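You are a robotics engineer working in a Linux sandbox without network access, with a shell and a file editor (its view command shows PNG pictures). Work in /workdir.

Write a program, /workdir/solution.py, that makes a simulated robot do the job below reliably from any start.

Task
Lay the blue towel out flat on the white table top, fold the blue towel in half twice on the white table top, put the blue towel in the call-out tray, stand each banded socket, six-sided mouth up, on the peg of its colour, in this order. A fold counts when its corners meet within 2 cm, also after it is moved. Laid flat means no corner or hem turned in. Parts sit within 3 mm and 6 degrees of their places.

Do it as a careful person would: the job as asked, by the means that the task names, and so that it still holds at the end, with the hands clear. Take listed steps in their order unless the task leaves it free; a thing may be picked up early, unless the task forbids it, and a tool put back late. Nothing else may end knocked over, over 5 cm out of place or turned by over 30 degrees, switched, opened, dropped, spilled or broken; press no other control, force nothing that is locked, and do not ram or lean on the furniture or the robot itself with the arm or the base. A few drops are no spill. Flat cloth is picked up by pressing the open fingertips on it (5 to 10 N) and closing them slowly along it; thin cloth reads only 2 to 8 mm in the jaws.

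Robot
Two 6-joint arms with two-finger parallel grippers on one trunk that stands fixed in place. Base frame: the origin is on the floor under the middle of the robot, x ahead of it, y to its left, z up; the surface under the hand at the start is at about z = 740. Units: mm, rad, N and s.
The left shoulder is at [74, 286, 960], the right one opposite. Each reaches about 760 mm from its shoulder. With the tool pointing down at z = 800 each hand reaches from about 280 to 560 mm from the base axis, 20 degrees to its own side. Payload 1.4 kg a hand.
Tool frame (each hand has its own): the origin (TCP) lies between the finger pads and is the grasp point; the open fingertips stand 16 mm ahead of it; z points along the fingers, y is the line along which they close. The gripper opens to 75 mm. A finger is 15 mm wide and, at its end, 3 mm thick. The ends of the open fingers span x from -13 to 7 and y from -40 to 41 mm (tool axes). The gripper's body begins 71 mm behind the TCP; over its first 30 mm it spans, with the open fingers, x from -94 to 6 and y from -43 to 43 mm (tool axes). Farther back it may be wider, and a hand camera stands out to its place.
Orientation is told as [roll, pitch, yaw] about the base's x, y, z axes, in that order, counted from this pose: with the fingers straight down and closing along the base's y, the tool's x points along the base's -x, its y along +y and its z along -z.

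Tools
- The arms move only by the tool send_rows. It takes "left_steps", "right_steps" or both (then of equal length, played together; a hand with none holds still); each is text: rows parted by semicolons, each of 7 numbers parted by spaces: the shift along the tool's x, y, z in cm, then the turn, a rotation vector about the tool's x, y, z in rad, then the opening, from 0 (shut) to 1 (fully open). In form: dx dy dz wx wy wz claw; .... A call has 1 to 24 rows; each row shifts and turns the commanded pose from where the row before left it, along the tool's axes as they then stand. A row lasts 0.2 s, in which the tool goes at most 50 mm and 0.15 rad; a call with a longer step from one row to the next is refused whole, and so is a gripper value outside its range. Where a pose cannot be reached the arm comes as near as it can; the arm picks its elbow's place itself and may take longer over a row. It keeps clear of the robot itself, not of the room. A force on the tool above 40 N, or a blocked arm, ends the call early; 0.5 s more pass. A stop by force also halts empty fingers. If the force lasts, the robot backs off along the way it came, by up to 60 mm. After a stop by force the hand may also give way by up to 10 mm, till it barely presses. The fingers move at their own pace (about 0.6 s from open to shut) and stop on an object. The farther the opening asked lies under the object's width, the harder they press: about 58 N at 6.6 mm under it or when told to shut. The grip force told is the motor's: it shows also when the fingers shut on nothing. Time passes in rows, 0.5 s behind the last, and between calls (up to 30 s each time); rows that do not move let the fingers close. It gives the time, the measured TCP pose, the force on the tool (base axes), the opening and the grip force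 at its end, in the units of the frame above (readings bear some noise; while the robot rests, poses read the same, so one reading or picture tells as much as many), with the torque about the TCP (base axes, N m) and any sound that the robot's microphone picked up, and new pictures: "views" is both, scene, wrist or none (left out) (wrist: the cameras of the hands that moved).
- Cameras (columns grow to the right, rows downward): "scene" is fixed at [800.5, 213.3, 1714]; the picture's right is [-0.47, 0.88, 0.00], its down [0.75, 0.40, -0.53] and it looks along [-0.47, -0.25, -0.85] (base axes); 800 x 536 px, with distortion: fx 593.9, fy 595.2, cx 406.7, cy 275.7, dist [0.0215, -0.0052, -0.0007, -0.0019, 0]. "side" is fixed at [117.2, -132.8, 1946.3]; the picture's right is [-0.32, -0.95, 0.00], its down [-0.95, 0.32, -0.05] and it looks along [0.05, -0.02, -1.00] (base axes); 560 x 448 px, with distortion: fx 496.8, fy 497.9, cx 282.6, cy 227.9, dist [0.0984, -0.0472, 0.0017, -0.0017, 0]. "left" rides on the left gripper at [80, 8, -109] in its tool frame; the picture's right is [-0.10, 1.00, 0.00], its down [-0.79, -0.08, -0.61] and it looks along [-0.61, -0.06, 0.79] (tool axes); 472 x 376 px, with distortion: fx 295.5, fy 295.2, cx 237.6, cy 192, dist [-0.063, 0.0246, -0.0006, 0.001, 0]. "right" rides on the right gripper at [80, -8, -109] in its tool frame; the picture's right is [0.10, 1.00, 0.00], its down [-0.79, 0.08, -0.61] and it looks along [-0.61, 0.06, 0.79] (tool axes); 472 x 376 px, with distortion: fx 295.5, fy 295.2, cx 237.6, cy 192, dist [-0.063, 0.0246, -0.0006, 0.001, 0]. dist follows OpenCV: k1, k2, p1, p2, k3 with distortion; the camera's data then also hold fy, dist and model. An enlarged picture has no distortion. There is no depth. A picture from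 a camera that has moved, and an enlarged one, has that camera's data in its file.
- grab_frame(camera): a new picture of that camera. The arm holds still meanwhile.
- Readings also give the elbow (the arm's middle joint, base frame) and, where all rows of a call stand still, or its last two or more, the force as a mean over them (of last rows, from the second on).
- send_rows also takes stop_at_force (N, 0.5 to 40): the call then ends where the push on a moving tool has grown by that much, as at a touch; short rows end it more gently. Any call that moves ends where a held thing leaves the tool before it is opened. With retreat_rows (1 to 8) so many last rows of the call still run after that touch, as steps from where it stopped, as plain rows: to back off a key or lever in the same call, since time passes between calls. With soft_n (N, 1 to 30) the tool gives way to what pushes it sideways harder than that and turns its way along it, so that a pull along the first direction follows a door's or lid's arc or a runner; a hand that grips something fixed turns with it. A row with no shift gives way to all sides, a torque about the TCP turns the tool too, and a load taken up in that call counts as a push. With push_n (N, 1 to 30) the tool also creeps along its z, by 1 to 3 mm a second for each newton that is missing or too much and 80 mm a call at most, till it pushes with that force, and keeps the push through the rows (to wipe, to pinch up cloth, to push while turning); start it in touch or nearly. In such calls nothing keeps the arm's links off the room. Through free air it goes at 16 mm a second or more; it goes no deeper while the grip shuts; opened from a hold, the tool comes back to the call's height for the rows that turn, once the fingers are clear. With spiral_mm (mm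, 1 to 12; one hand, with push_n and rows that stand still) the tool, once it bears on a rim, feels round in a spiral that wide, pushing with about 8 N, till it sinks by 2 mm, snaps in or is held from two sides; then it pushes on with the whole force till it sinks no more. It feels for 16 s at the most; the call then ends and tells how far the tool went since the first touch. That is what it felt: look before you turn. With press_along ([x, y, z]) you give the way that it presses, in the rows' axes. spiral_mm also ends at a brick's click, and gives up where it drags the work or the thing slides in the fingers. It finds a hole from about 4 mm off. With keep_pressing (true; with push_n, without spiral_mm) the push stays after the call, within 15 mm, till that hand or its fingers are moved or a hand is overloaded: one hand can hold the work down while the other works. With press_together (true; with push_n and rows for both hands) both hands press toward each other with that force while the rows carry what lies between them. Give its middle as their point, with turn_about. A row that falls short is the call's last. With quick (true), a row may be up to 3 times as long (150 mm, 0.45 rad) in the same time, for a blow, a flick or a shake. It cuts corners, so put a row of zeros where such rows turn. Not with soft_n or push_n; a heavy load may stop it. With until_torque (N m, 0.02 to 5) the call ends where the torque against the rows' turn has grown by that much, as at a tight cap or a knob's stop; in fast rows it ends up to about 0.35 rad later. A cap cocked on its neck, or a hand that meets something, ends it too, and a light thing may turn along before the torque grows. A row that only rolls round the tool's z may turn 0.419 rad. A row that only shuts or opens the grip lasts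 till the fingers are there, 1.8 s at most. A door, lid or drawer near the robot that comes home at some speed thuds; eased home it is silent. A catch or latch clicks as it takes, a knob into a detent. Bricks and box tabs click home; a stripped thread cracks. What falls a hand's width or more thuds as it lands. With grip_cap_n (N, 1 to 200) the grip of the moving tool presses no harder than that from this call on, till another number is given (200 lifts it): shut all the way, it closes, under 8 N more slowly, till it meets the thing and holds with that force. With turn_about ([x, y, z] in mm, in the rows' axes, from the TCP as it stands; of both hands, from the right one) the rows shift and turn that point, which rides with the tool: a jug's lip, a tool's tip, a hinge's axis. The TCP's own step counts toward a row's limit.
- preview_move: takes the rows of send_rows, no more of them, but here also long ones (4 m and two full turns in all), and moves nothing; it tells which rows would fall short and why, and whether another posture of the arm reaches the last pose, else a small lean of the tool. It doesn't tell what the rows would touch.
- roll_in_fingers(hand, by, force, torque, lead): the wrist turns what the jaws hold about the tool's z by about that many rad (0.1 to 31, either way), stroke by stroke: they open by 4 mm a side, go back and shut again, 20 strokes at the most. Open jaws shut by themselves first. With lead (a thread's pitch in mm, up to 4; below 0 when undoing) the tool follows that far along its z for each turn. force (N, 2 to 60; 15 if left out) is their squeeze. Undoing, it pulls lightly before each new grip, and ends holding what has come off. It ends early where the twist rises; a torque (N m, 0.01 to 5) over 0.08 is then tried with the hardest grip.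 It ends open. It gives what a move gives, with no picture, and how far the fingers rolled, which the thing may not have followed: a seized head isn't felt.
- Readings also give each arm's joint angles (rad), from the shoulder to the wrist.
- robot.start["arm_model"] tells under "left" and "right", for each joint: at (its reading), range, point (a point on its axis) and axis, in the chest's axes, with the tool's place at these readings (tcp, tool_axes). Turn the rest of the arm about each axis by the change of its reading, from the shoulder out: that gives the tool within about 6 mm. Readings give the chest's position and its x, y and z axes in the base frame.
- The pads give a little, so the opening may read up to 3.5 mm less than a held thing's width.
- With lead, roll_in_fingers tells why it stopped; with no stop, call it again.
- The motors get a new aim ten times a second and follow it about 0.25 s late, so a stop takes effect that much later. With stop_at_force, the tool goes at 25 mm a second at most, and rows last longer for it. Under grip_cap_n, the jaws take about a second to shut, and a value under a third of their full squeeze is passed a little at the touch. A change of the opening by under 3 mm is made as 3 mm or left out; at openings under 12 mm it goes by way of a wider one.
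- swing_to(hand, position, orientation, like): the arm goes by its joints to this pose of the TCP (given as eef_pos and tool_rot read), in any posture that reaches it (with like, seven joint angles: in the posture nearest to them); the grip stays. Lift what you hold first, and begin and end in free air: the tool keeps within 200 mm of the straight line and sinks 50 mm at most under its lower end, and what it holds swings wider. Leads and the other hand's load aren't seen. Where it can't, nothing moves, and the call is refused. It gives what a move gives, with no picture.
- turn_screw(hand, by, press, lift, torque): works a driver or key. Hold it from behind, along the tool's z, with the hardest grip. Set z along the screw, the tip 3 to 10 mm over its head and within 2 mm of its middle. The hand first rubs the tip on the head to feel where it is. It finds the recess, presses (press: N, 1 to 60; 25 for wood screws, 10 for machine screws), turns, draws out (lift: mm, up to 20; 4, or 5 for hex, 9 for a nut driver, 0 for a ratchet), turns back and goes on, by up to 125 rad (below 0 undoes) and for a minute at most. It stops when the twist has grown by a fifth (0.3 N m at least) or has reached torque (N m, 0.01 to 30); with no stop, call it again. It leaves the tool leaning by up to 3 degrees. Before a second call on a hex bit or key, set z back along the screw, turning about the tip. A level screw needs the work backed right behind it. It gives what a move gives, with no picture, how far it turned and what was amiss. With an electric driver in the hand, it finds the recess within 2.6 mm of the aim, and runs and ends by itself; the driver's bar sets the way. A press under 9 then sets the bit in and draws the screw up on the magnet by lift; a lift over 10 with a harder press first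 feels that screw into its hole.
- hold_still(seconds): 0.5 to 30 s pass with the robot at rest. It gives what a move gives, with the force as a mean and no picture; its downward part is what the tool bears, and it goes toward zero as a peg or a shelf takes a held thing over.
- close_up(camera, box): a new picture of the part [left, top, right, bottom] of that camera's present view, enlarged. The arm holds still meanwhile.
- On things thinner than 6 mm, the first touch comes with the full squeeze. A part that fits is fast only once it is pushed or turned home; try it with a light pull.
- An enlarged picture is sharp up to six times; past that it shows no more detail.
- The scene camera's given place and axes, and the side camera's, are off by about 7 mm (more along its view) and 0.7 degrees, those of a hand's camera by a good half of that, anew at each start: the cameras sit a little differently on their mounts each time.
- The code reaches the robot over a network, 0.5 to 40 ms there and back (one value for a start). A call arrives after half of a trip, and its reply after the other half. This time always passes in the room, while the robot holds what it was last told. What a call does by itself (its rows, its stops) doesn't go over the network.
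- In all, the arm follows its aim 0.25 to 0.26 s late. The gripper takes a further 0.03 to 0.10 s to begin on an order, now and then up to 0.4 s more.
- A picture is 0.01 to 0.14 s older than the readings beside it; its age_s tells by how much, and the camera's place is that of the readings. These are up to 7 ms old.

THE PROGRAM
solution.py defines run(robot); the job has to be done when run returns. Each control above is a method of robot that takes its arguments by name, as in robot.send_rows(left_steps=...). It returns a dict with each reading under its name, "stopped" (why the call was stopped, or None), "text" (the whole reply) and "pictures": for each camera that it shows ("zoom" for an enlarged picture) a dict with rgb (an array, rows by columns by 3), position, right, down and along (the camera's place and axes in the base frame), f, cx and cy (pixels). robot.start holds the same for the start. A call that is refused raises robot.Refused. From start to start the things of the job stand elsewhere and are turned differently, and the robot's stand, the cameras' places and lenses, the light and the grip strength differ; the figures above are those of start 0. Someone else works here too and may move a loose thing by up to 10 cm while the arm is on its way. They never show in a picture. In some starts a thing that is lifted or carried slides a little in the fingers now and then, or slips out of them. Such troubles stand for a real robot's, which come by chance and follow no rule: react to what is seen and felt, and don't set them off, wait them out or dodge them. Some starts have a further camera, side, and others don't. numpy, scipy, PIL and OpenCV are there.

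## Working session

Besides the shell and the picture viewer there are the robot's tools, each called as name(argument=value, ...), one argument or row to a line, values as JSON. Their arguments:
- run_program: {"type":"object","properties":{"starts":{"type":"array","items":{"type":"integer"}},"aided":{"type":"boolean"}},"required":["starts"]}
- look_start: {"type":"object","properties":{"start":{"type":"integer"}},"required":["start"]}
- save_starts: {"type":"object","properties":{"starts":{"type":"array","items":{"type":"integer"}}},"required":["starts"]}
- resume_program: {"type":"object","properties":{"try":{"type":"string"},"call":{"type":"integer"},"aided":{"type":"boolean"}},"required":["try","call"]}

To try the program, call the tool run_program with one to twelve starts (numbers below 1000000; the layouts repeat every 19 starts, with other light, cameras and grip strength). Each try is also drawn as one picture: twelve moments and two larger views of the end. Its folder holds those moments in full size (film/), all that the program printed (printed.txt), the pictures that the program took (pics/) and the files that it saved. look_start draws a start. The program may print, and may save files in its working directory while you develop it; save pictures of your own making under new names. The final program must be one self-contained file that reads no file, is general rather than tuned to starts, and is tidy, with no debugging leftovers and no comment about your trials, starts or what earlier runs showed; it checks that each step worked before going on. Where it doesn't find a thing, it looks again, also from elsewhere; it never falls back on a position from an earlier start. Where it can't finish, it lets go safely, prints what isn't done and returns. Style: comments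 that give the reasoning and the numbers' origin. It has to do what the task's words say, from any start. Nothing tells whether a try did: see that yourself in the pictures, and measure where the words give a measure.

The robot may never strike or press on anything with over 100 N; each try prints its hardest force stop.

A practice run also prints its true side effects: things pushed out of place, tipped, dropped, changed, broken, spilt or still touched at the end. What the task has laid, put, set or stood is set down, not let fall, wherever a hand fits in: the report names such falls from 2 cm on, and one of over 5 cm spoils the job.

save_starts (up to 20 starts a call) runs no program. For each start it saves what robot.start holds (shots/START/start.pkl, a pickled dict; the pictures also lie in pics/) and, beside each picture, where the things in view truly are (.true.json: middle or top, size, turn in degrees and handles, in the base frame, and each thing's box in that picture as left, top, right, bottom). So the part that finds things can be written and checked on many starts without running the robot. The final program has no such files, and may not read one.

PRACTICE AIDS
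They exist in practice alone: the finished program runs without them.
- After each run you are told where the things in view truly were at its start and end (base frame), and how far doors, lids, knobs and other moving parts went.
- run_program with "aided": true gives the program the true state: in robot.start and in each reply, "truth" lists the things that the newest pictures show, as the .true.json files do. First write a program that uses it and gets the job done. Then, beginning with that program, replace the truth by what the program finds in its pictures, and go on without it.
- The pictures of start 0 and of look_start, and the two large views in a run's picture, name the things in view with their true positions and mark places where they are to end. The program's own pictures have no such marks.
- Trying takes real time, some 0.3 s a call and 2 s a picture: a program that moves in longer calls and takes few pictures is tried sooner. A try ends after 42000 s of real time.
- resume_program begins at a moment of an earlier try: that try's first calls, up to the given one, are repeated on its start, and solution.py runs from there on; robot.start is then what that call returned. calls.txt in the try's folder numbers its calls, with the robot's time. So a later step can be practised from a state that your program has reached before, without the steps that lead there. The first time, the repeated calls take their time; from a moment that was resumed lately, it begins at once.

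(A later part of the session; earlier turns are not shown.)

run_program(
  starts=[119,120,121,122,123,124,125,126,127,128,130,133],
  aided=true,
)

```text
start 119: the program ran to its end; ended at 1718 s after 920 calls; force stops 0; side effects: none; picture: runs/156_start119/film.png
truly, at the start (base frame, mm): blue towel middle [336.0, -342.0, 767.0], its own corners [[467.0, -307.0, 747.0], [353.0, -331.0, 741.0], [210.0, -359.0, 741.0], [279.0, -274.0, 741.0]], 17% lying open; white table top top [304.0, -544.0, 740.0], turned 45.0 degrees; call-out tray top [678.0, -141.0, 744.0], turned -135.0 degrees; red banded socket middle [553.0, 62.0, 755.0], turned -154.0 degrees; blue banded socket middle [471.0, -11.0, 755.0], turned -113.0 degrees; green banded socket middle [590.0, 155.0, 755.0], turned 116.0 degrees; yellow banded socket middle [518.0, 34.0, 755.0], turned -24.0 degrees; purple banded socket middle [450.0, 35.0, 755.0], turned 6.0 degrees; orange banded socket middle [547.0, 113.0, 755.0], turned 176.0 degrees; white banded socket middle [410.0, -40.0, 755.0], turned 108.0 degrees; black banded socket middle [384.0, -80.0, 755.0], turned -65.0 degrees; pink banded socket middle [602.0, 74.0, 755.0], turned -143.0 degrees
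truly, at the end (base frame, mm): blue towel middle [377.0, -458.0, 744.0], its own corners [[462.0, -244.0, 741.0], [246.0, -273.0, 754.0], [273.0, -687.0, 741.0], [477.0, -611.0, 751.0]], 74% lying open; white table top top [304.0, -544.0, 740.0], turned 45.0 degrees; call-out tray top [678.0, -141.0, 744.0], turned -135.0 degrees; red banded socket middle [553.0, 62.0, 755.0], turned -154.0 degrees; blue banded socket middle [471.0, -11.0, 755.0], turned -113.0 degrees; green banded socket middle [590.0, 155.0, 755.0], turned 116.0 degrees; yellow banded socket middle [518.0, 34.0, 755.0], turned -24.0 degrees; purple banded socket middle [450.0, 35.0, 755.0], turned 6.0 degrees; orange banded socket middle [547.0, 113.0, 755.0], turned 176.0 degrees; white banded socket middle [410.0, -40.0, 755.0], turned 108.0 degrees; black banded socket middle [384.0, -80.0, 755.0], turned -65.0 degrees; pink banded socket middle [602.0, 74.0, 755.0], turned -143.0 degrees; folded orange t-shirt middle [-190.0, -855.0, 769.0], turned -134.0 degrees; folded orange t-shirt middle [-174.0, -864.0, 749.0], turned -136.0 degrees
RES end t1718 wall 4200

start 120: the program ran to its end; ended at 1070 s after 585 calls; force stops 0; side effects: none; picture: runs/156_start120/film.png
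truly, at the start (base frame, mm): blue towel middle [378.0, 95.0, 764.0], its own corners [[457.0, 214.0, 741.0], [409.0, 131.0, 741.0], [331.0, -5.0, 741.0], [271.0, 89.0, 741.0]], 19% lying open; white table top top [500.0, -170.0, 740.0], turned 90.0 degrees; call-out tray top [479.0, 380.0, 744.0], turned -90.0 degrees; red banded socket middle [250.0, 149.0, 755.0], turned -117.0 degrees; blue banded socket middle [237.0, 321.0, 755.0], turned 2.0 degrees; green banded socket middle [220.0, 417.0, 755.0], turned -88.0 degrees; yellow banded socket middle [243.0, 358.0, 755.0], turned 116.0 degrees; purple banded socket middle [231.0, 562.0, 755.0], turned 92.0 degrees; orange banded socket middle [268.0, 544.0, 755.0], turned -87.0 degrees; white banded socket middle [197.0, 373.0, 755.0], turned 61.0 degrees; black banded socket middle [208.0, 74.0, 755.0], turned -158.0 degrees; pink banded socket middle [257.0, 270.0, 755.0], turned -31.0 degrees; call-out tray middle [445.0, 380.0, 754.0], turned -90.0 degrees; guide plate middle [276.0, 725.0, 748.0], turned -90.0 degrees
truly, at the end (base frame, mm): blue towel middle [473.0, 364.0, 748.0], its own corners [[538.0, 256.0, 754.0], [536.0, 258.0, 752.0], [540.0, 260.0, 752.0], [535.0, 260.0, 749.0]], 27% lying open; white table top top [500.0, -170.0, 740.0], turned 90.0 degrees; call-out tray top [479.0, 380.0, 744.0], turned -90.0 degrees; red banded socket middle [251.0, 484.0, 755.0], turned -19.0 degrees; blue banded socket middle [237.0, 321.0, 755.0], turned 2.0 degrees; green banded socket middle [220.0, 417.0, 755.0], turned -88.0 degrees; yellow banded socket middle [243.0, 358.0, 755.0], turned 116.0 degrees; purple banded socket middle [231.0, 562.0, 755.0], turned 92.0 degrees; orange banded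 socket middle [268.0, 544.0, 755.0], turned -87.0 degrees; white banded socket middle [197.0, 373.0, 755.0], turned 61.0 degrees; black banded socket middle [223.0, 515.0, 755.0], turned 174.0 degrees; pink banded socket middle [257.0, 270.0, 755.0], turned -31.0 degrees
RES end t1068 wall 2388

start 121: the program ran to its end; ended at 969 s after 563 calls; force stops 0; side effects: none; picture: runs/156_start121/film.png
truly, at the start (base frame, mm): blue towel middle [397.0, -260.0, 768.0], its own corners [[517.0, -193.0, 741.0], [432.0, -250.0, 741.0], [251.0, -316.0, 741.0], [350.0, -186.0, 741.0]], 20% lying open; white table top top [304.0, -474.0, 740.0], turned 45.0 degrees; call-out tray top [678.0, -70.0, 744.0], turned -135.0 degrees; red banded socket middle [430.0, 8.0, 755.0], turned -157.0 degrees; blue banded socket middle [424.0, -40.0, 755.0], turned -175.0 degrees; green banded socket middle [297.0, -60.0, 755.0], turned 97.0 degrees; yellow banded socket middle [515.0, 65.0, 755.0], turned 95.0 degrees; purple banded socket middle [566.0, 163.0, 755.0], turned -68.0 degrees; orange banded socket middle [576.0, 218.0, 755.0], turned 37.0 degrees; white banded socket middle [487.0, 116.0, 755.0], turned -174.0 degrees; black banded socket middle [262.0, -85.0, 755.0], turned -33.0 degrees; pink banded socket middle [656.0, 210.0, 755.0], turned -67.0 degrees; call-out tray middle [654.0, -46.0, 754.0], turned -135.0 degrees
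truly, at the end (base frame, mm): blue towel middle [674.0, -75.0, 748.0], its own corners [[652.0, -194.0, 747.0], [648.0, -189.0, 745.0], [643.0, -198.0, 749.0], [642.0, -194.0, 747.0]], 27% lying open; white table top top [304.0, -474.0, 740.0], turned 45.0 degrees; call-out tray top [678.0, -70.0, 744.0], turned -135.0 degrees; red banded socket middle [691.0, 117.0, 773.0], turned -162.0 degrees; blue banded socket middle [666.0, 92.0, 773.0], turned 158.0 degrees; green banded socket middle [641.0, 67.0, 773.0], turned 106.0 degrees; yellow banded socket middle [616.0, 42.0, 773.0], turned 73.0 degrees; purple banded socket middle [591.0, 17.0, 773.0], turned -107.0 degrees; orange banded socket middle [566.0, -7.0, 773.0], turned -2.0 degrees; white banded socket middle [541.0, -33.0, 773.0], turned -170.0 degrees; black banded socket middle [516.0, -57.0, 773.0], turned -61.0 degrees; pink banded socket middle [491.0, -82.0, 773.0], turned -40.0 degrees; folded orange t-shirt middle [-190.0, -785.0, 769.0], turned -134.0 degrees; folded orange t-shirt middle [-174.0, -793.0, 749.0], turned -136.0 degrees
RES end t967 wall 2158

start 122: the program ran to its end; ended at 1835 s after 1001 calls; force stops 0; side effects: none; picture: runs/156_start122/film.png
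truly, at the start (base frame, mm): blue towel middle [369.0, -294.0, 766.0], its own corners [[453.0, -183.0, 750.0], [400.0, -260.0, 741.0], [308.0, -410.0, 743.0], [291.0, -250.0, 741.0]], 21% lying open; white table top top [500.0, -470.0, 740.0], turned 90.0 degrees; call-out tray top [479.0, 80.0, 744.0], turned -90.0 degrees; red banded socket middle [274.0, -65.0, 755.0], turned -107.0 degrees; blue banded socket middle [248.0, -102.0, 755.0], turned -54.0 degrees; green banded socket middle [271.0, 199.0, 755.0], turned -170.0 degrees; yellow banded socket middle [278.0, 133.0, 755.0], turned -177.0 degrees; purple banded socket middle [241.0, -177.0, 755.0], turned 36.0 degrees; orange banded socket middle [200.0, 220.0, 755.0], turned -30.0 degrees; white banded socket middle [224.0, -25.0, 755.0], turned 0.0 degrees; black banded socket middle [199.0, 87.0, 755.0], turned -76.0 degrees; pink banded socket middle [265.0, 81.0, 755.0], turned -36.0 degrees; call-out tray middle [445.0, 80.0, 754.0], turned -90.0 degrees
truly, at the end (base frame, mm): blue towel middle [408.0, -349.0, 747.0], its own corners [[332.0, -269.0, 742.0], [460.0, -169.0, 741.0], [477.0, -430.0, 748.0], [305.0, -464.0, 764.0]], 50% lying open; white table top top [500.0, -470.0, 740.0], turned 90.0 degrees; call-out tray top [479.0, 80.0, 744.0], turned -90.0 degrees; red banded socket middle [269.0, -37.0, 755.0], turned -137.0 degrees; blue banded socket middle [255.0, 24.0, 755.0], turned -59.0 degrees; green banded socket middle [271.0, 199.0, 755.0], turned -170.0 degrees; yellow banded socket middle [278.0, 133.0, 755.0], turned -177.0 degrees; purple banded socket middle [211.0, 39.0, 755.0], turned 42.0 degrees; orange banded socket middle [200.0, 220.0, 755.0], turned -30.0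 degrees; white banded socket middle [224.0, -25.0, 755.0], turned 0.0 degrees; black banded socket middle [199.0, 87.0, 755.0], turned -76.0 degrees; pink banded socket middle [265.0, 81.0, 755.0], turned -36.0 degrees; rocker arm middle [254.0, 503.0, 745.0], turned -90.0 degrees; guide plate middle [276.0, 425.0, 748.0], turned -90.0 degrees
RES end t1835 wall 4756

start 123: the program ran to its end; ended at 1763 s after 1004 calls; force stops 0; side effects: none; picture: runs/156_start123/film.png
truly, at the start (base frame, mm): blue towel middle [375.0, -292.0, 770.0], its own corners [[497.0, -221.0, 746.0], [415.0, -276.0, 741.0], [281.0, -332.0, 741.0], [333.0, -221.0, 741.0]], 18% lying open; white table top top [304.0, -474.0, 740.0], turned 45.0 degrees; call-out tray top [678.0, -70.0, 744.0], turned -135.0 degrees; red banded socket middle [432.0, 4.0, 755.0], turned 54.0 degrees; blue banded socket middle [461.0, 91.0, 755.0], turned 104.0 degrees; green banded socket middle [539.0, 146.0, 755.0], turned 156.0 degrees; yellow banded socket middle [312.0, -94.0, 755.0], turned 121.0 degrees; purple banded socket middle [425.0, 56.0, 755.0], turned -127.0 degrees; orange banded socket middle [572.0, 200.0, 755.0], turned -135.0 degrees; white banded socket middle [496.0, 60.0, 755.0], turned -154.0 degrees; black banded socket middle [359.0, -9.0, 755.0], turned 46.0 degrees; pink banded socket middle [478.0, 146.0, 755.0], turned -133.0 degrees
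truly, at the end (base frame, mm): blue towel middle [688.0, -65.0, 748.0], its own corners [[665.0, -188.0, 747.0], [661.0, -183.0, 745.0], [651.0, -184.0, 755.0], [648.0, -182.0, 753.0]], 27% lying open; white table top top [304.0, -474.0, 740.0], turned 45.0 degrees; call-out tray top [678.0, -70.0, 744.0], turned -135.0 degrees; red banded socket middle [432.0, 4.0, 755.0], turned 54.0 degrees; blue banded socket middle [461.0, 91.0, 755.0], turned 104.0 degrees; green banded socket middle [539.0, 146.0, 755.0], turned 156.0 degrees; yellow banded socket middle [312.0, -94.0, 755.0], turned 121.0 degrees; purple banded socket middle [425.0, 56.0, 755.0], turned -127.0 degrees; orange banded socket middle [572.0, 200.0, 755.0], turned -135.0 degrees; white banded socket middle [496.0, 60.0, 755.0], turned -154.0 degrees; black banded socket middle [359.0, -9.0, 755.0], turned 46.0 degrees; pink banded socket middle [478.0, 146.0, 755.0], turned -133.0 degrees; folded orange t-shirt middle [-190.0, -785.0, 769.0], turned -134.0 degrees; folded orange t-shirt middle [-174.0, -793.0, 749.0], turned -136.0 degrees
RES end t1762 wall 4263

start 124: the program ran to its end; ended at 1372 s after 876 calls; force stops 0; side effects: none; picture: runs/156_start124/film.png
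truly, at the start (base frame, mm): blue towel middle [350.0, -297.0, 763.0], its own corners [[487.0, -258.0, 741.0], [370.0, -281.0, 741.0], [206.0, -329.0, 741.0], [296.0, -232.0, 741.0]], 19% lying open; white table top top [304.0, -474.0, 740.0], turned 45.0 degrees; call-out tray top [678.0, -70.0, 744.0], turned -135.0 degrees; red banded socket middle [410.0, -4.0, 755.0], turned -98.0 degrees; blue banded socket middle [365.0, -23.0, 755.0], turned -93.0 degrees; green banded socket middle [517.0, 54.0, 755.0], turned -172.0 degrees; yellow banded socket middle [438.0, 93.0, 755.0], turned 110.0 degrees; purple banded socket middle [545.0, 158.0, 755.0], turned 43.0 degrees; orange banded socket middle [607.0, 224.0, 755.0], turned -133.0 degrees; white banded socket middle [325.0, -64.0, 755.0], turned -97.0 degrees; black banded socket middle [715.0, 189.0, 755.0], turned -86.0 degrees; pink banded socket middle [628.0, 180.0, 755.0], turned -93.0 degrees
truly, at the end (base frame, mm): blue towel middle [692.0, -73.0, 748.0], its own corners [[670.0, -195.0, 747.0], [666.0, -190.0, 745.0], [656.0, -193.0, 753.0], [656.0, -192.0, 752.0]], 27% lying open; white table top top [304.0, -474.0, 740.0], turned 45.0 degrees; call-out tray top [680.0, -81.0, 744.0], turned -133.0 degrees; red banded socket middle [685.0, 107.0, 773.0], turned -80.0 degrees; blue banded socket middle [660.0, 81.0, 773.0], turned -105.0 degrees; green banded socket middle [637.0, 55.0, 773.0], turned 162.0 degrees; yellow banded socket middle [613.0, 29.0, 773.0], turned 90.0 degrees; purple banded socket middle [589.0, 3.0, 773.0], turned 8.0 degrees; orange banded socket middle [565.0, -22.0, 773.0], turned -166.0 degrees; white banded socket middle [541.0, -48.0, 773.0], turned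 -78.0 degrees; black banded socket middle [518.0, -75.0, 773.0], turned -101.0 degrees; pink banded socket middle [494.0, -100.0, 773.0], turned -33.0 degrees; folded orange t-shirt middle [-190.0, -785.0, 769.0], turned -134.0 degrees; folded orange t-shirt middle [-174.0, -793.0, 749.0], turned -136.0 degrees
RES end t1368 wall 2829

start 125: the program ran to its end; ended at 1800 s after 946 calls; force stops 0; side effects: none; picture: runs/156_start125/film.png
truly, at the start (base frame, mm): blue towel middle [380.0, 82.0, 762.0], its own corners [[442.0, 213.0, 750.0], [391.0, 98.0, 741.0], [326.0, -54.0, 742.0], [319.0, 144.0, 741.0]], 26% lying open; white table top top [500.0, -170.0, 740.0], turned 90.0 degrees; call-out tray top [479.0, 380.0, 744.0], turned -90.0 degrees; red banded socket middle [186.0, 226.0, 755.0], turned 98.0 degrees; blue banded socket middle [188.0, 301.0, 755.0], turned -37.0 degrees; green banded socket middle [266.0, 415.0, 755.0], turned -116.0 degrees; yellow banded socket middle [253.0, 507.0, 755.0], turned -16.0 degrees; purple banded socket middle [233.0, 207.0, 755.0], turned -58.0 degrees; orange banded socket middle [183.0, 567.0, 755.0], turned -99.0 degrees; white banded socket middle [207.0, 497.0, 755.0], turned -42.0 degrees; black banded socket middle [271.0, 333.0, 755.0], turned -57.0 degrees; pink banded socket middle [261.0, 458.0, 755.0], turned -102.0 degrees; call-out tray middle [445.0, 380.0, 754.0], turned -90.0 degrees; guide plate middle [276.0, 725.0, 748.0], turned -90.0 degrees; rocker arm middle [254.0, 803.0, 745.0], turned -90.0 degrees
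truly, at the end (base frame, mm): blue towel middle [405.0, -237.0, 744.0], its own corners [[332.0, -474.0, 741.0], [472.0, -380.0, 749.0], [400.0, -10.0, 751.0], [286.0, -58.0, 771.0]], 64% lying open; white table top top [500.0, -170.0, 740.0], turned 90.0 degrees; call-out tray top [479.0, 380.0, 744.0], turned -90.0 degrees; red banded socket middle [186.0, 226.0, 755.0], turned 98.0 degrees; blue banded socket middle [188.0, 301.0, 755.0], turned -37.0 degrees; green banded socket middle [266.0, 415.0, 755.0], turned -116.0 degrees; yellow banded socket middle [253.0, 507.0, 755.0], turned -16.0 degrees; purple banded socket middle [233.0, 207.0, 755.0], turned -58.0 degrees; orange banded socket middle [183.0, 567.0, 755.0], turned -99.0 degrees; white banded socket middle [207.0, 497.0, 755.0], turned -42.0 degrees; black banded socket middle [271.0, 333.0, 755.0], turned -57.0 degrees; pink banded socket middle [261.0, 458.0, 755.0], turned -102.0 degrees
RES end t1800 wall 4415

start 126: the program ran to its end; ended at 765 s after 454 calls; force stops 0; side effects: none; picture: runs/156_start126/film.png
truly, at the start (base frame, mm): blue towel middle [446.0, -1.0, 765.0], its own corners [[441.0, 145.0, 741.0], [458.0, 29.0, 741.0], [435.0, -140.0, 743.0], [379.0, 11.0, 741.0]], 20% lying open; white table top top [500.0, -170.0, 740.0], turned 90.0 degrees; call-out tray top [479.0, 380.0, 744.0], turned -90.0 degrees; red banded socket middle [198.0, 245.0, 755.0], turned -116.0 degrees; blue banded socket middle [268.0, 368.0, 755.0], turned 98.0 degrees; green banded socket middle [259.0, 501.0, 755.0], turned -94.0 degrees; yellow banded socket middle [227.0, 342.0, 755.0], turned -7.0 degrees; purple banded socket middle [256.0, 294.0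, 755.0], turned -161.0 degrees; orange banded socket middle [275.0, 412.0, 755.0], turned 100.0 degrees; white banded socket middle [226.0, 136.0, 755.0], turned -1.0 degrees; black banded socket middle [210.0, 528.0, 755.0], turned 87.0 degrees; pink banded socket middle [220.0, 445.0, 755.0], turned -68.0 degrees; call-out tray middle [445.0, 380.0, 754.0], turned -90.0 degrees
truly, at the end (base frame, mm): blue towel middle [468.0, 359.0, 747.0], its own corners [[528.0, 250.0, 752.0], [528.0, 251.0, 748.0], [531.0, 253.0, 747.0], [528.0, 251.0, 745.0]], 26% lying open; white table top top [500.0, -170.0, 740.0], turned 90.0 degrees; call-out tray top [479.0, 380.0, 744.0], turned -90.0 degrees; red banded socket middle [355.0, 521.0, 773.0], turned -19.0 degrees; blue banded socket middle [355.0, 486.0, 773.0], turned 104.0 degrees; green banded socket middle [355.0, 451.0, 773.0], turned -70.0 degrees; yellow banded socket middle [355.0, 415.0, 773.0], turned 9.0 degrees; purple banded socket middle [355.0, 380.0, 773.0], turned -102.0 degrees; orange banded socket middle [355.0, 345.0, 773.0], turned 156.0 degrees; white banded socket middle [355.0, 310.0, 773.0], turned 114.0 degrees; black banded socket middle [354.0, 275.0, 773.0], turned 103.0 degrees; pink banded socket middle [355.0, 240.0, 773.0], turned 135.0 degrees; guide plate middle [276.0, 725.0, 748.0], turned -90.0 degrees
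RES end t763 wall 1845

start 127: the program ran to its end; ended at 1169 s after 584 calls; force stops 0; side effects: none; picture: runs/156_start127/film.png
truly, at the start (base frame, mm): blue towel middle [362.0, -282.0, 760.0], its own corners [[497.0, -248.0, 755.0], [409.0, -260.0, 741.0], [243.0, -347.0, 742.0], [333.0, -198.0, 741.0]], 23% lying open; white table top top [304.0, -474.0, 740.0], turned 45.0 degrees; call-out tray top [678.0, -70.0, 744.0], turned -135.0 degrees; red banded socket middle [608.0, 201.0, 755.0], turned 121.0 degrees; blue banded socket middle [469.0, 46.0, 755.0], turned -42.0 degrees; green banded socket middle [338.0, -8.0, 755.0], turned -171.0 degrees; yellow banded socket middle [526.0, 123.0, 755.0], turned -68.0 degrees; purple banded socket middle [464.0, 126.0, 755.0], turned -116.0 degrees; orange banded socket middle [631.0, 239.0, 755.0], turned 50.0 degrees; white banded socket middle [596.0, 149.0, 755.0], turned -78.0 degrees; black banded socket middle [512.0, 65.0, 755.0], turned -125.0 degrees; pink banded socket middle [541.0, 192.0, 755.0], turned 120.0 degrees; call-out tray middle [654.0, -46.0, 754.0], turned -135.0 degrees
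truly, at the end (base frame, mm): blue towel middle [678.0, -74.0, 748.0], its own corners [[652.0, -190.0, 747.0], [649.0, -186.0, 745.0], [646.0, -201.0, 752.0], [646.0, -197.0, 745.0]], 26% lying open; white table top top [304.0, -474.0, 740.0], turned 45.0 degrees; call-out tray top [678.0, -70.0, 744.0], turned -135.0 degrees; red banded socket middle [608.0, 201.0, 755.0], turned 121.0 degrees; blue banded socket middle [469.0, 46.0, 755.0], turned -42.0 degrees; green banded socket middle [338.0, -8.0, 755.0], turned -171.0 degrees; yellow banded socket middle [526.0, 123.0, 755.0], turned -68.0 degrees; purple banded socket middle [464.0, 126.0, 755.0], turned -116.0 degrees; orange banded socket middle [631.0, 239.0, 755.0], turned 50.0 degrees; white banded socket middle [596.0, 149.0, 755.0], turned -78.0 degrees; black banded socket middle [512.0, 65.0, 755.0], turned -125.0 degrees; pink banded socket middle [541.0, 192.0, 755.0], turned 120.0 degrees; folded orange t-shirt middle [-190.0, -785.0, 769.0], turned -134.0 degrees; folded orange t-shirt middle [-174.0, -793.0, 749.0], turned -136.0 degrees
RES end t1168 wall 3118

start 128: the program ran to its end; ended at 1890 s after 946 calls; force stops 0; side effects: none; picture: runs/156_start128/film.png
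truly, at the start (base frame, mm): blue towel middle [379.0, 70.0, 763.0], its own corners [[417.0, 207.0, 741.0], [406.0, 109.0, 741.0], [339.0, -52.0, 744.0], [296.0, 69.0, 741.0]], 22% lying open; white table top top [500.0, -170.0, 740.0], turned 90.0 degrees; call-out tray top [479.0, 380.0, 744.0], turned -90.0 degrees; red banded socket middle [282.0, 381.0, 755.0], turned -83.0 degrees; blue banded socket middle [236.0, 185.0, 755.0], turned 115.0 degrees; green banded socket middle [286.0, 451.0, 755.0], turned 117.0 degrees; yellow banded socket middle [260.0, 523.0, 755.0], turned -179.0 degrees; purple banded socket middle [221.0, 355.0, 755.0], turned 144.0 degrees; orange banded socket middle [205.0, 489.0, 755.0], turned 65.0 degrees; white banded socket middle [279.0, 252.0, 755.0], turned 84.0 degrees; black banded socket middle [271.0, 333.0, 755.0], turned -120.0 degrees; pink banded socket middle [202.0, 409.0, 755.0], turned -42.0 degrees; call-out tray middle [445.0, 380.0, 754.0], turned -90.0 degrees
truly, at the end (base frame, mm): blue towel middle [345.0, -266.0, 745.0], its own corners [[405.0, -377.0, 747.0], [416.0, -362.0, 750.0], [403.0, -369.0, 741.0], [411.0, -372.0, 741.0]], 26% lying open; white table top top [500.0, -170.0, 740.0], turned 90.0 degrees; call-out tray top [479.0, 380.0, 744.0], turned -90.0 degrees; red banded socket middle [282.0, 381.0, 755.0], turned -83.0 degrees; blue banded socket middle [236.0, 185.0, 755.0], turned 115.0 degrees; green banded socket middle [286.0, 451.0, 755.0], turned 117.0 degrees; yellow banded socket middle [260.0, 523.0, 755.0], turned -179.0 degrees; purple banded socket middle [221.0, 355.0, 755.0], turned 144.0 degrees; orange banded socket middle [205.0, 489.0, 755.0], turned 65.0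 degrees; white banded socket middle [279.0, 252.0, 755.0], turned 84.0 degrees; black banded socket middle [271.0, 333.0, 755.0], turned -120.0 degrees; pink banded socket middle [202.0, 409.0, 755.0], turned -42.0 degrees; guide plate middle [276.0, 725.0, 748.0], turned -90.0 degrees
RES end t1890 wall 4918

start 130: the program ran to its end; ended at 1587 s after 883 calls; force stops 0; side effects: none; picture: runs/156_start130/film.png
truly, at the start (base frame, mm): blue towel middle [371.0, -236.0, 763.0], its own corners [[439.0, -109.0, 742.0], [396.0, -199.0, 741.0], [322.0, -364.0, 741.0], [271.0, -204.0, 741.0]], 21% lying open; white table top top [500.0, -470.0, 740.0], turned 90.0 degrees; call-out tray top [479.0, 80.0, 744.0], turned -90.0 degrees; red banded socket middle [372.0, -124.0, 755.0], turned 99.0 degrees; blue banded socket middle [275.0, -54.0, 755.0], turned 153.0 degrees; green banded socket middle [198.0, 134.0, 755.0], turned -51.0 degrees; yellow banded socket middle [234.0, 84.0, 755.0], turned 157.0 degrees; purple banded socket middle [194.0, 37.0, 755.0], turned -97.0 degrees; orange banded socket middle [192.0, 187.0, 755.0], turned -102.0 degrees; white banded socket middle [213.0, -64.0, 755.0], turned 73.0 degrees; black banded socket middle [197.0, 243.0, 755.0], turned -12.0 degrees; pink banded socket middle [276.0, 186.0, 755.0], turned -179.0 degrees; call-out tray middle [445.0, 80.0, 754.0], turned -90.0 degrees
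truly, at the end (base frame, mm): blue towel middle [492.0, 74.0, 748.0], its own corners [[573.0, -27.0, 752.0], [575.0, -18.0, 751.0], [543.0, -19.0, 745.0], [576.0, -7.0, 745.0]], 26% lying open; white table top top [500.0, -470.0, 740.0], turned 90.0 degrees; call-out tray top [479.0, 80.0, 744.0], turned -90.0 degrees; red banded socket middle [355.0, 221.0, 773.0], turned -160.0 degrees; blue banded socket middle [355.0, 186.0, 773.0], turned -126.0 degrees; green banded socket middle [355.0, 150.0, 773.0], turned -9.0 degrees; yellow banded socket middle [355.0, 115.0, 773.0], turned 178.0 degrees; purple banded socket middle [355.0, 81.0, 773.0], turned 168.0 degrees; orange banded socket middle [355.0, 45.0, 773.0], turned -110.0 degrees; white banded socket middle [355.0, 9.0, 773.0], turned 122.0 degrees; black banded socket middle [355.0, -26.0, 773.0], turned 50.0 degrees; pink banded socket middle [355.0, -61.0, 773.0], turned 172.0 degrees
RES end t1585 wall 3117

start 133: the program ran to its end; ended at 1558 s after 950 calls; force stops 0; side effects: none; picture: runs/156_start133/film.png
truly, at the start (base frame, mm): blue towel middle [450.0, -269.0, 765.0], its own corners [[493.0, -145.0, 741.0], [457.0, -258.0, 741.0], [417.0, -411.0, 742.0], [390.0, -253.0, 741.0]], 21% lying open; white table top top [500.0, -470.0, 740.0], turned 90.0 degrees; call-out tray top [479.0, 80.0, 744.0], turned -90.0 degrees; red banded socket middle [203.0, -159.0, 755.0], turned -57.0 degrees; blue banded socket middle [264.0, 17.0, 755.0], turned 99.0 degrees; green banded socket middle [253.0, -31.0, 755.0], turned -4.0 degrees; yellow banded socket middle [247.0, -96.0, 755.0], turned -84.0 degrees; purple banded socket middle [213.0, 262.0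, 755.0], turned 42.0 degrees; orange banded socket middle [261.0, 158.0, 755.0], turned -83.0 degrees; white banded socket middle [242.0, 60.0, 755.0], turned -63.0 degrees; black banded socket middle [262.0, 109.0, 755.0], turned 71.0 degrees; pink banded socket middle [190.0, 132.0, 755.0], turned -86.0 degrees; call-out tray middle [445.0, 80.0, 754.0], turned -90.0 degrees
truly, at the end (base frame, mm): blue towel middle [480.0, 68.0, 748.0], its own corners [[550.0, -37.0, 750.0], [547.0, -38.0, 748.0], [548.0, -35.0, 746.0], [538.0, -35.0, 745.0]], 26% lying open; white table top top [500.0, -470.0, 740.0], turned 90.0 degrees; call-out tray top [479.0, 80.0, 744.0], turned -90.0 degrees; red banded socket middle [355.0, 221.0, 773.0], turned -26.0 degrees; blue banded socket middle [355.0, 185.0, 773.0], turned 149.0 degrees; green banded socket middle [355.0, 151.0, 773.0], turned 8.0 degrees; yellow banded socket middle [355.0, 115.0, 773.0], turned 88.0 degrees; purple banded socket middle [355.0, 80.0, 773.0], turned 122.0 degrees; orange banded socket middle [355.0, 45.0, 773.0], turned -81.0 degrees; white banded socket middle [355.0, 9.0, 773.0], turned -63.0 degrees; black banded socket middle [355.0, -26.0, 773.0], turned 75.0 degrees; pink banded socket middle [356.0, -61.0, 773.0], turned 9.0 degrees
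RES end t1556 wall 2837
```

```bash
cd /workdir/dev; python3 lay4.py 156
```

```text
119: -16 AoX36 AoX30 AoX35 Ao84 o70 i95(BT 7,4,-1,10 7,3,14,1) p95(BT 5,3,0,11 6,3,10,1) w96(BT 11,2,-3,7 7,2,10,2) p97(BT 5,2,-1,9 6,1,10,1) o68 i100(gF 0,0,-3,-1 2,13,4,1) p99(gF 3,3,-3,-1 1,15,4,2) o66 i97(BT 7,3,-5,9 4,3,14,2) p96(BT 5,3,-3,11 4,2,8,2) w97(BT 6,3,-6,5 4,2,8,0) p97(BT 5,2,-3,7 4,2,9,0) o69 i101(gF -1,-1,-3,-4 2,15,4,1) p101(gF -1,0,-3,-4 2,16,4,1) Ao60 oX60 oX60 oX60 Ao62 o70 i101(BT 2,0,-2,-1 5,4,1,6) oX101(BT 2,1,-2,-1 5,3,1,6) oX101(BT 2,1,-2,-1 5,3,1,6)
120: -18 Ao61 i98(BT -1,1,-1,16 2,2,6,3) w99(BT 7,4,0,3 1,2,6,3) o69 i97(gF -3,22,-3,1 1,17,3,1) w101(gF -3,-2,-5,2 1,15,3,1) p100(gF 2,2,-4,2 1,16,3,1) o68 i90(BT 8,4,-1,48 0,4,10,2) w91(BT 2,7,-4,36 2,6,10,2) w90(BT 3,7,-4,35 2,7,11,2) w90(BT 3,9,-4,34 3,7,11,2) w90(BT 2,11,-4,34 2,7,12,2) p90(BT 2,8,1,35 2,6,5,1) o57 i92(gT 1,-1,-1,54 5,6,3,4) w93(gT 1,0,-2,50 6,6,3,4) w99(gF 6,-1,0,7 1,6,4,4) S1 S2 S3
121: -19 AoX44 Ao67 i100(BT -2,2,2,0 2,1,7,4) oX100(BT -2,2,2,0 2,0,7,4) oX100(BT -2,2,2,1 2,1,7,4) o61 i98(gF 26,20,-1,3 0,1,4,4) w98(gF 13,2,-1,4 1,8,4,4) S0 S1 S2 S3
122: -20 Ao66 i96(BF -4,28,2,-1 1,5,6,4) w99(BT 0,5,4,0 2,3,8,5) o68 i92(gF 4,41,-1,4 1,3,5,3) w97(gF 5,10,-1,3 1,7,5,2) o62 i97(BT -3,26,-1,-2 1,4,5,2) w100(BT 2,2,-1,-2 2,2,5,1) o59 i78 o41 AoX28 AoX28 AoX38 AoX28 Ao63 o63 o68 i100(BF -3,4,1,2 2,3,0,2) S1 S2 -27
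123: -17 Ao36 AoX32 Ao67 i92(gF 13,53,4,2 0,5,3,1) w96(gF 3,17,4,1 0,15,3,2) w96(gF 8,4,0,1 1,13,4,2) p96(gF 10,5,0,1 0,13,4,2) o63 i97(BT 5,1,-2,1 1,4,8,4) o70 i95(gF 2,37,-1,1 1,13,4,5) w97(gF 8,12,-1,1 1,9,4,4) w97(gF 10,7,-3,0 1,11,5,4) p97(gF 11,8,-3,0 1,11,5,4) o63 i101(BT -2,4,2,0 2,1,9,4) p101(BF -2,2,3,0 2,1,6,4) S1 S2 -27 oX27 AoX50 Ao60 i100(BT -2,2,0,0 9,1,2,6) p100(BT 2,2,0,1 6,1,3,6) o76 i101(gF 0,-1,-1,0 1,3,2,3) S0 -96(gT -3,3,-2,35 4,2,3,4) w100(gF -2,2,1,6 3,3,3,5) S1 S2 S3
124: -18 Ao66 i90(BT 7,6,0,49 4,0,4,6) w98(BT 14,4,-1,9 7,1,3,7) w96(BT 9,4,7,24 7,2,3,6) w97(BT 11,4,-1,19 6,1,3,6) w98(BT 12,4,-1,15 7,1,3,6) o70 i99(gF -2,0,9,3 1,16,2,5) p99(gF 0,1,9,2 1,16,2,5) o68 i99(BT 0,4,2,0 6,1,6,1) o68 i90(gF 14,52,-1,3 3,4,3,3) w89(gF 10,48,-1,4 3,4,3,3) w97(gF -11,20,-9,4 1,20,3,2) w98(gF 2,24,-6,3 1,3,2,2) w101(gF -2,-1,-5,4 1,6,2,2) S0 S1 S2 S3
125: -24 Ao58 i100(BT -3,3,3,0 2,2,15,1) p100(BT -3,3,2,0 2,2,15,2) o68 i97(gF 2,21,2,5 1,24,0,1) w98(gF 1,16,-3,7 2,25,0,1) w98(gF 2,15,-3,7 2,25,0,1) w98(gF 10,17,-1,4 1,25,0,2) w98(gF 4,17,-3,5 2,24,0,1) p98(gF 10,15,-1,5 1,25,1,1) o60 i98(BT 1,23,0,-1 2,3,12,0) w100(BT -2,3,-1,3 2,2,12,1) p100(BT -3,4,-1,3 2,2,9,1) p100(BT -2,5,-1,3 2,2,8,0) o57 i81 o50 i84 o54 i93(gF -2,22,0,20 1,1,3,2) w92(gF -2,20,-4,28 2,0,2,3) w93(gF 7,19,-1,20 1,2,4,3) w90(gF 3,21,-3,36 1,1,2,4) Ao43 Ao45 i41 AoX34 AoX41
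126: -19 AoX48 Ao61 i100(gF -3,3,2,2 1,4,4,3) S1 S2 S3
127: -22 Ao58 i82 o62 i100(BF 4,0,-2,1 2,1,1,4) S1 S2 S3 -27 Ao53 Ao62 o68 i100(gF -1,0,1,3 1,3,1,11) p100(gF -1,0,0,5 0,3,1,6) S1 S2 S3
128: -20 Ao45 Ao55 i97(BF -1,26,2,0 0,4,3,2) w99(BT -2,3,5,4 1,1,2,2) o69 i101(gF -1,1,-1,0 0,1,3,1) S1 S2 -27 AoX34 Ao42 Ao43 Ao46 Ao63 i88(gT -1,25,6,44 2,1,3,0) w88(gT -1,25,4,47 2,1,3,3) w88(gT 0,26,3,47 2,0,4,1) w87(gT 0,30,2,40 3,1,3,1) o68 i97(BF 3,17,-1,1 0,3,2,3) w100(BF 0,1,-2,2 1,3,2,3) S1 S2 S2 S2 S2
130: -20 Ao53 Ao44 Ao58 i89(BT 11,7,7,52 7,3,7,8) w91(BT 2,7,10,41 8,2,7,10) w98(BF 6,6,11,-1 2,1,5,12) w98(BF 6,6,12,-1 2,1,5,11) S1 S2 S3
133: -21 AoX45 Ao52 i93(BT 1,25,3,23 2,2,5,3) w96(BT 3,6,3,19 1,2,7,3) w98(BT 7,6,4,0 3,2,6,3) o74 i100(gF -1,0,0,2 1,4,5,4) S0 -94(gT -2,6,-3,38 4,4,4,5) w98(gF -3,3,0,20 3,4,4,4) w101(gF 0,4,-4,-1 1,4,4,3) S1 S2 S3
```

```bash
cd /workdir; for s in 130 128; do echo == $s; grep -n -E "flat\?|STEP|folded\?|FOLD|beyond|into tray|fold1|fold2|diagonals|LAY|SPREAD|pressed corner|DRAW" runs/156_start$s/printed.txt | cut -c1-260 | tail -60; done
```

```text
== 130
== 128
```

```bash
cd /workdir; ls runs/156_start130 | head; f=$(ls runs/156_start130/*.txt); echo $f; for s in 130 128; do echo == $s; grep -h -E "flat\?|STEP|folded\?|FOLD|beyond|into tray|fold1|fold2|diagonals|pressed corner|DRAW|RES" runs/156_start$s/log.txt | cut -c1-260 | tail -36; done
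```

```text
calls.txt
film
film.png
log.txt
pics
printed.txt
solution.py
state.pkl
v002_scene.jpg
v003_scene.jpg
runs/156_start130/calls.txt runs/156_start130/log.txt runs/156_start130/printed.txt
== 130
diagonals -44.3
flat? short by [320,48,346,34] area 0.201 blunt [24,2,13,5] turn True
diagonals 4.6
flat? short by [59,112,25,162] area 0.531 blunt [14,2,0,12] turn True
diagonals -2.3
flat? short by [21,148,22,195] area 0.435 blunt [18,4,2,25] turn True
diagonals 7.1
flat? short by [12,104,9,149] area 0.580 blunt [12,4,1,7] turn False
diagonals -32.8
flat? short by [11,7,7,52] area 0.893 blunt [7,3,7,8] turn True
diagonals -16.5
flat? short by [2,7,10,41] area 0.909 blunt [8,2,7,10] turn True
DRAW OUT [55,0,0] right True
diagonals 3.1
flat? short by [6,6,11,-1] area 0.984 blunt [2,1,5,12] turn False
diagonals 2.6
flat? short by [6,6,12,-1] area 0.984 blunt [2,1,5,11] turn False
RES flat   t636 #326 open 0.97 d01 289 d23 289 d03 406 d12 427 d02 505 d13 509
fold1 0.5666666666666667 (np.float64(0.2), np.float64(0.0))
STEP 0 True
RES state1 t689 #349 open 0.5 d01 6 d23 43 d03 420 d12 428 d02 433 d13 414
folded? over [-6,-2,-1,1] blunt [1,2,10,5] area 0.989 line 0.007
fold2 [293,-132,740] -90 0.0 427
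STEP 1 True
RES state2 t733 #373 open 0.26 d01 17 d23 38 d03 24 d12 36 d02 30 d13 8
folded? over [0,-3,2,-2] blunt [3,6,7,3] area 0.994 line 0.012
into tray right 0.95 0.0
STEP 2 True
RES state3 t775 #395 open 0.26 d01 9 d23 35 d03 21 d12 33 d02 32 d13 13
beyond the bay 6
folded? over [0,1,3,-3] blunt [3,6,3,2] area 1.005 line 0.008
RES end t1585 wall 3117
== 128
flat? short by [8,93,10,132] area 0.634 blunt [9,4,5,1] turn True
diagonals -18.4
flat? short by [-1,25,6,44] area 0.878 blunt [2,1,3,0] turn True
diagonals -15.0
flat? short by [-1,25,4,47] area 0.875 blunt [2,1,3,3] turn True
diagonals -16.8
flat? short by [0,26,3,47] area 0.876 blunt [2,0,4,1] turn True
diagonals -25.0
flat? short by [0,30,2,40] area 0.870 blunt [3,1,3,1] turn True
diagonals 13.9
flat? short by [3,94,-4,106] area 0.676 blunt [7,6,2,3] turn False
diagonals 16.6
flat? short by [3,17,-1,1] area 0.973 blunt [0,3,2,3] turn False
diagonals 7.1
flat? short by [0,1,-2,2] area 0.995 blunt [1,3,2,3] turn False
RES flat   t1710 #847 open 0.99 d01 292 d23 296 d03 438 d12 429 d02 520 d13 527
fold1 0.016666666666666666 (np.float64(0.0), np.float64(0.0))
STEP 0 True
RES state1 t1769 #870 open 0.5 d01 8 d23 8 d03 436 d12 435 d02 433 d13 438
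folded? over [0,-1,1,3] blunt [0,1,3,4] area 1.011 line 0.011
fold2 [283,104,740] -92 0.0 432
STEP 1 True
RES state2 t1810 #894 open 0.26 d01 19 d23 8 d03 10 d12 17 d02 11 d13 15
folded? over [1,-3,4,-3] blunt [4,2,7,5] area 0.996 line 0.012
into tray left 0.37 0.1
STEP 2 False
RES state2 t1836 #911 open 0.26 d01 19 d23 9 d03 11 d12 17 d02 11 d13 14
folded? over [-2,-3,2,-3] blunt [3,2,7,5] area 0.991 line 0.012
into tray left 0.67 0.2
STEP 2 False
RES state2 t1863 #928 open 0.26 d01 20 d23 9 d03 10 d12 17 d02 12 d13 14
folded? over [-3,-3,0,-4] blunt [2,2,7,3] area 0.980 line 0.014
into tray left 0.66 0.2
STEP 2 False
RES state2 t1890 #945 open 0.26 d01 19 d23 9 d03 10 d12 17 d02 10 d13 14
RES end t1890 wall 4918
```

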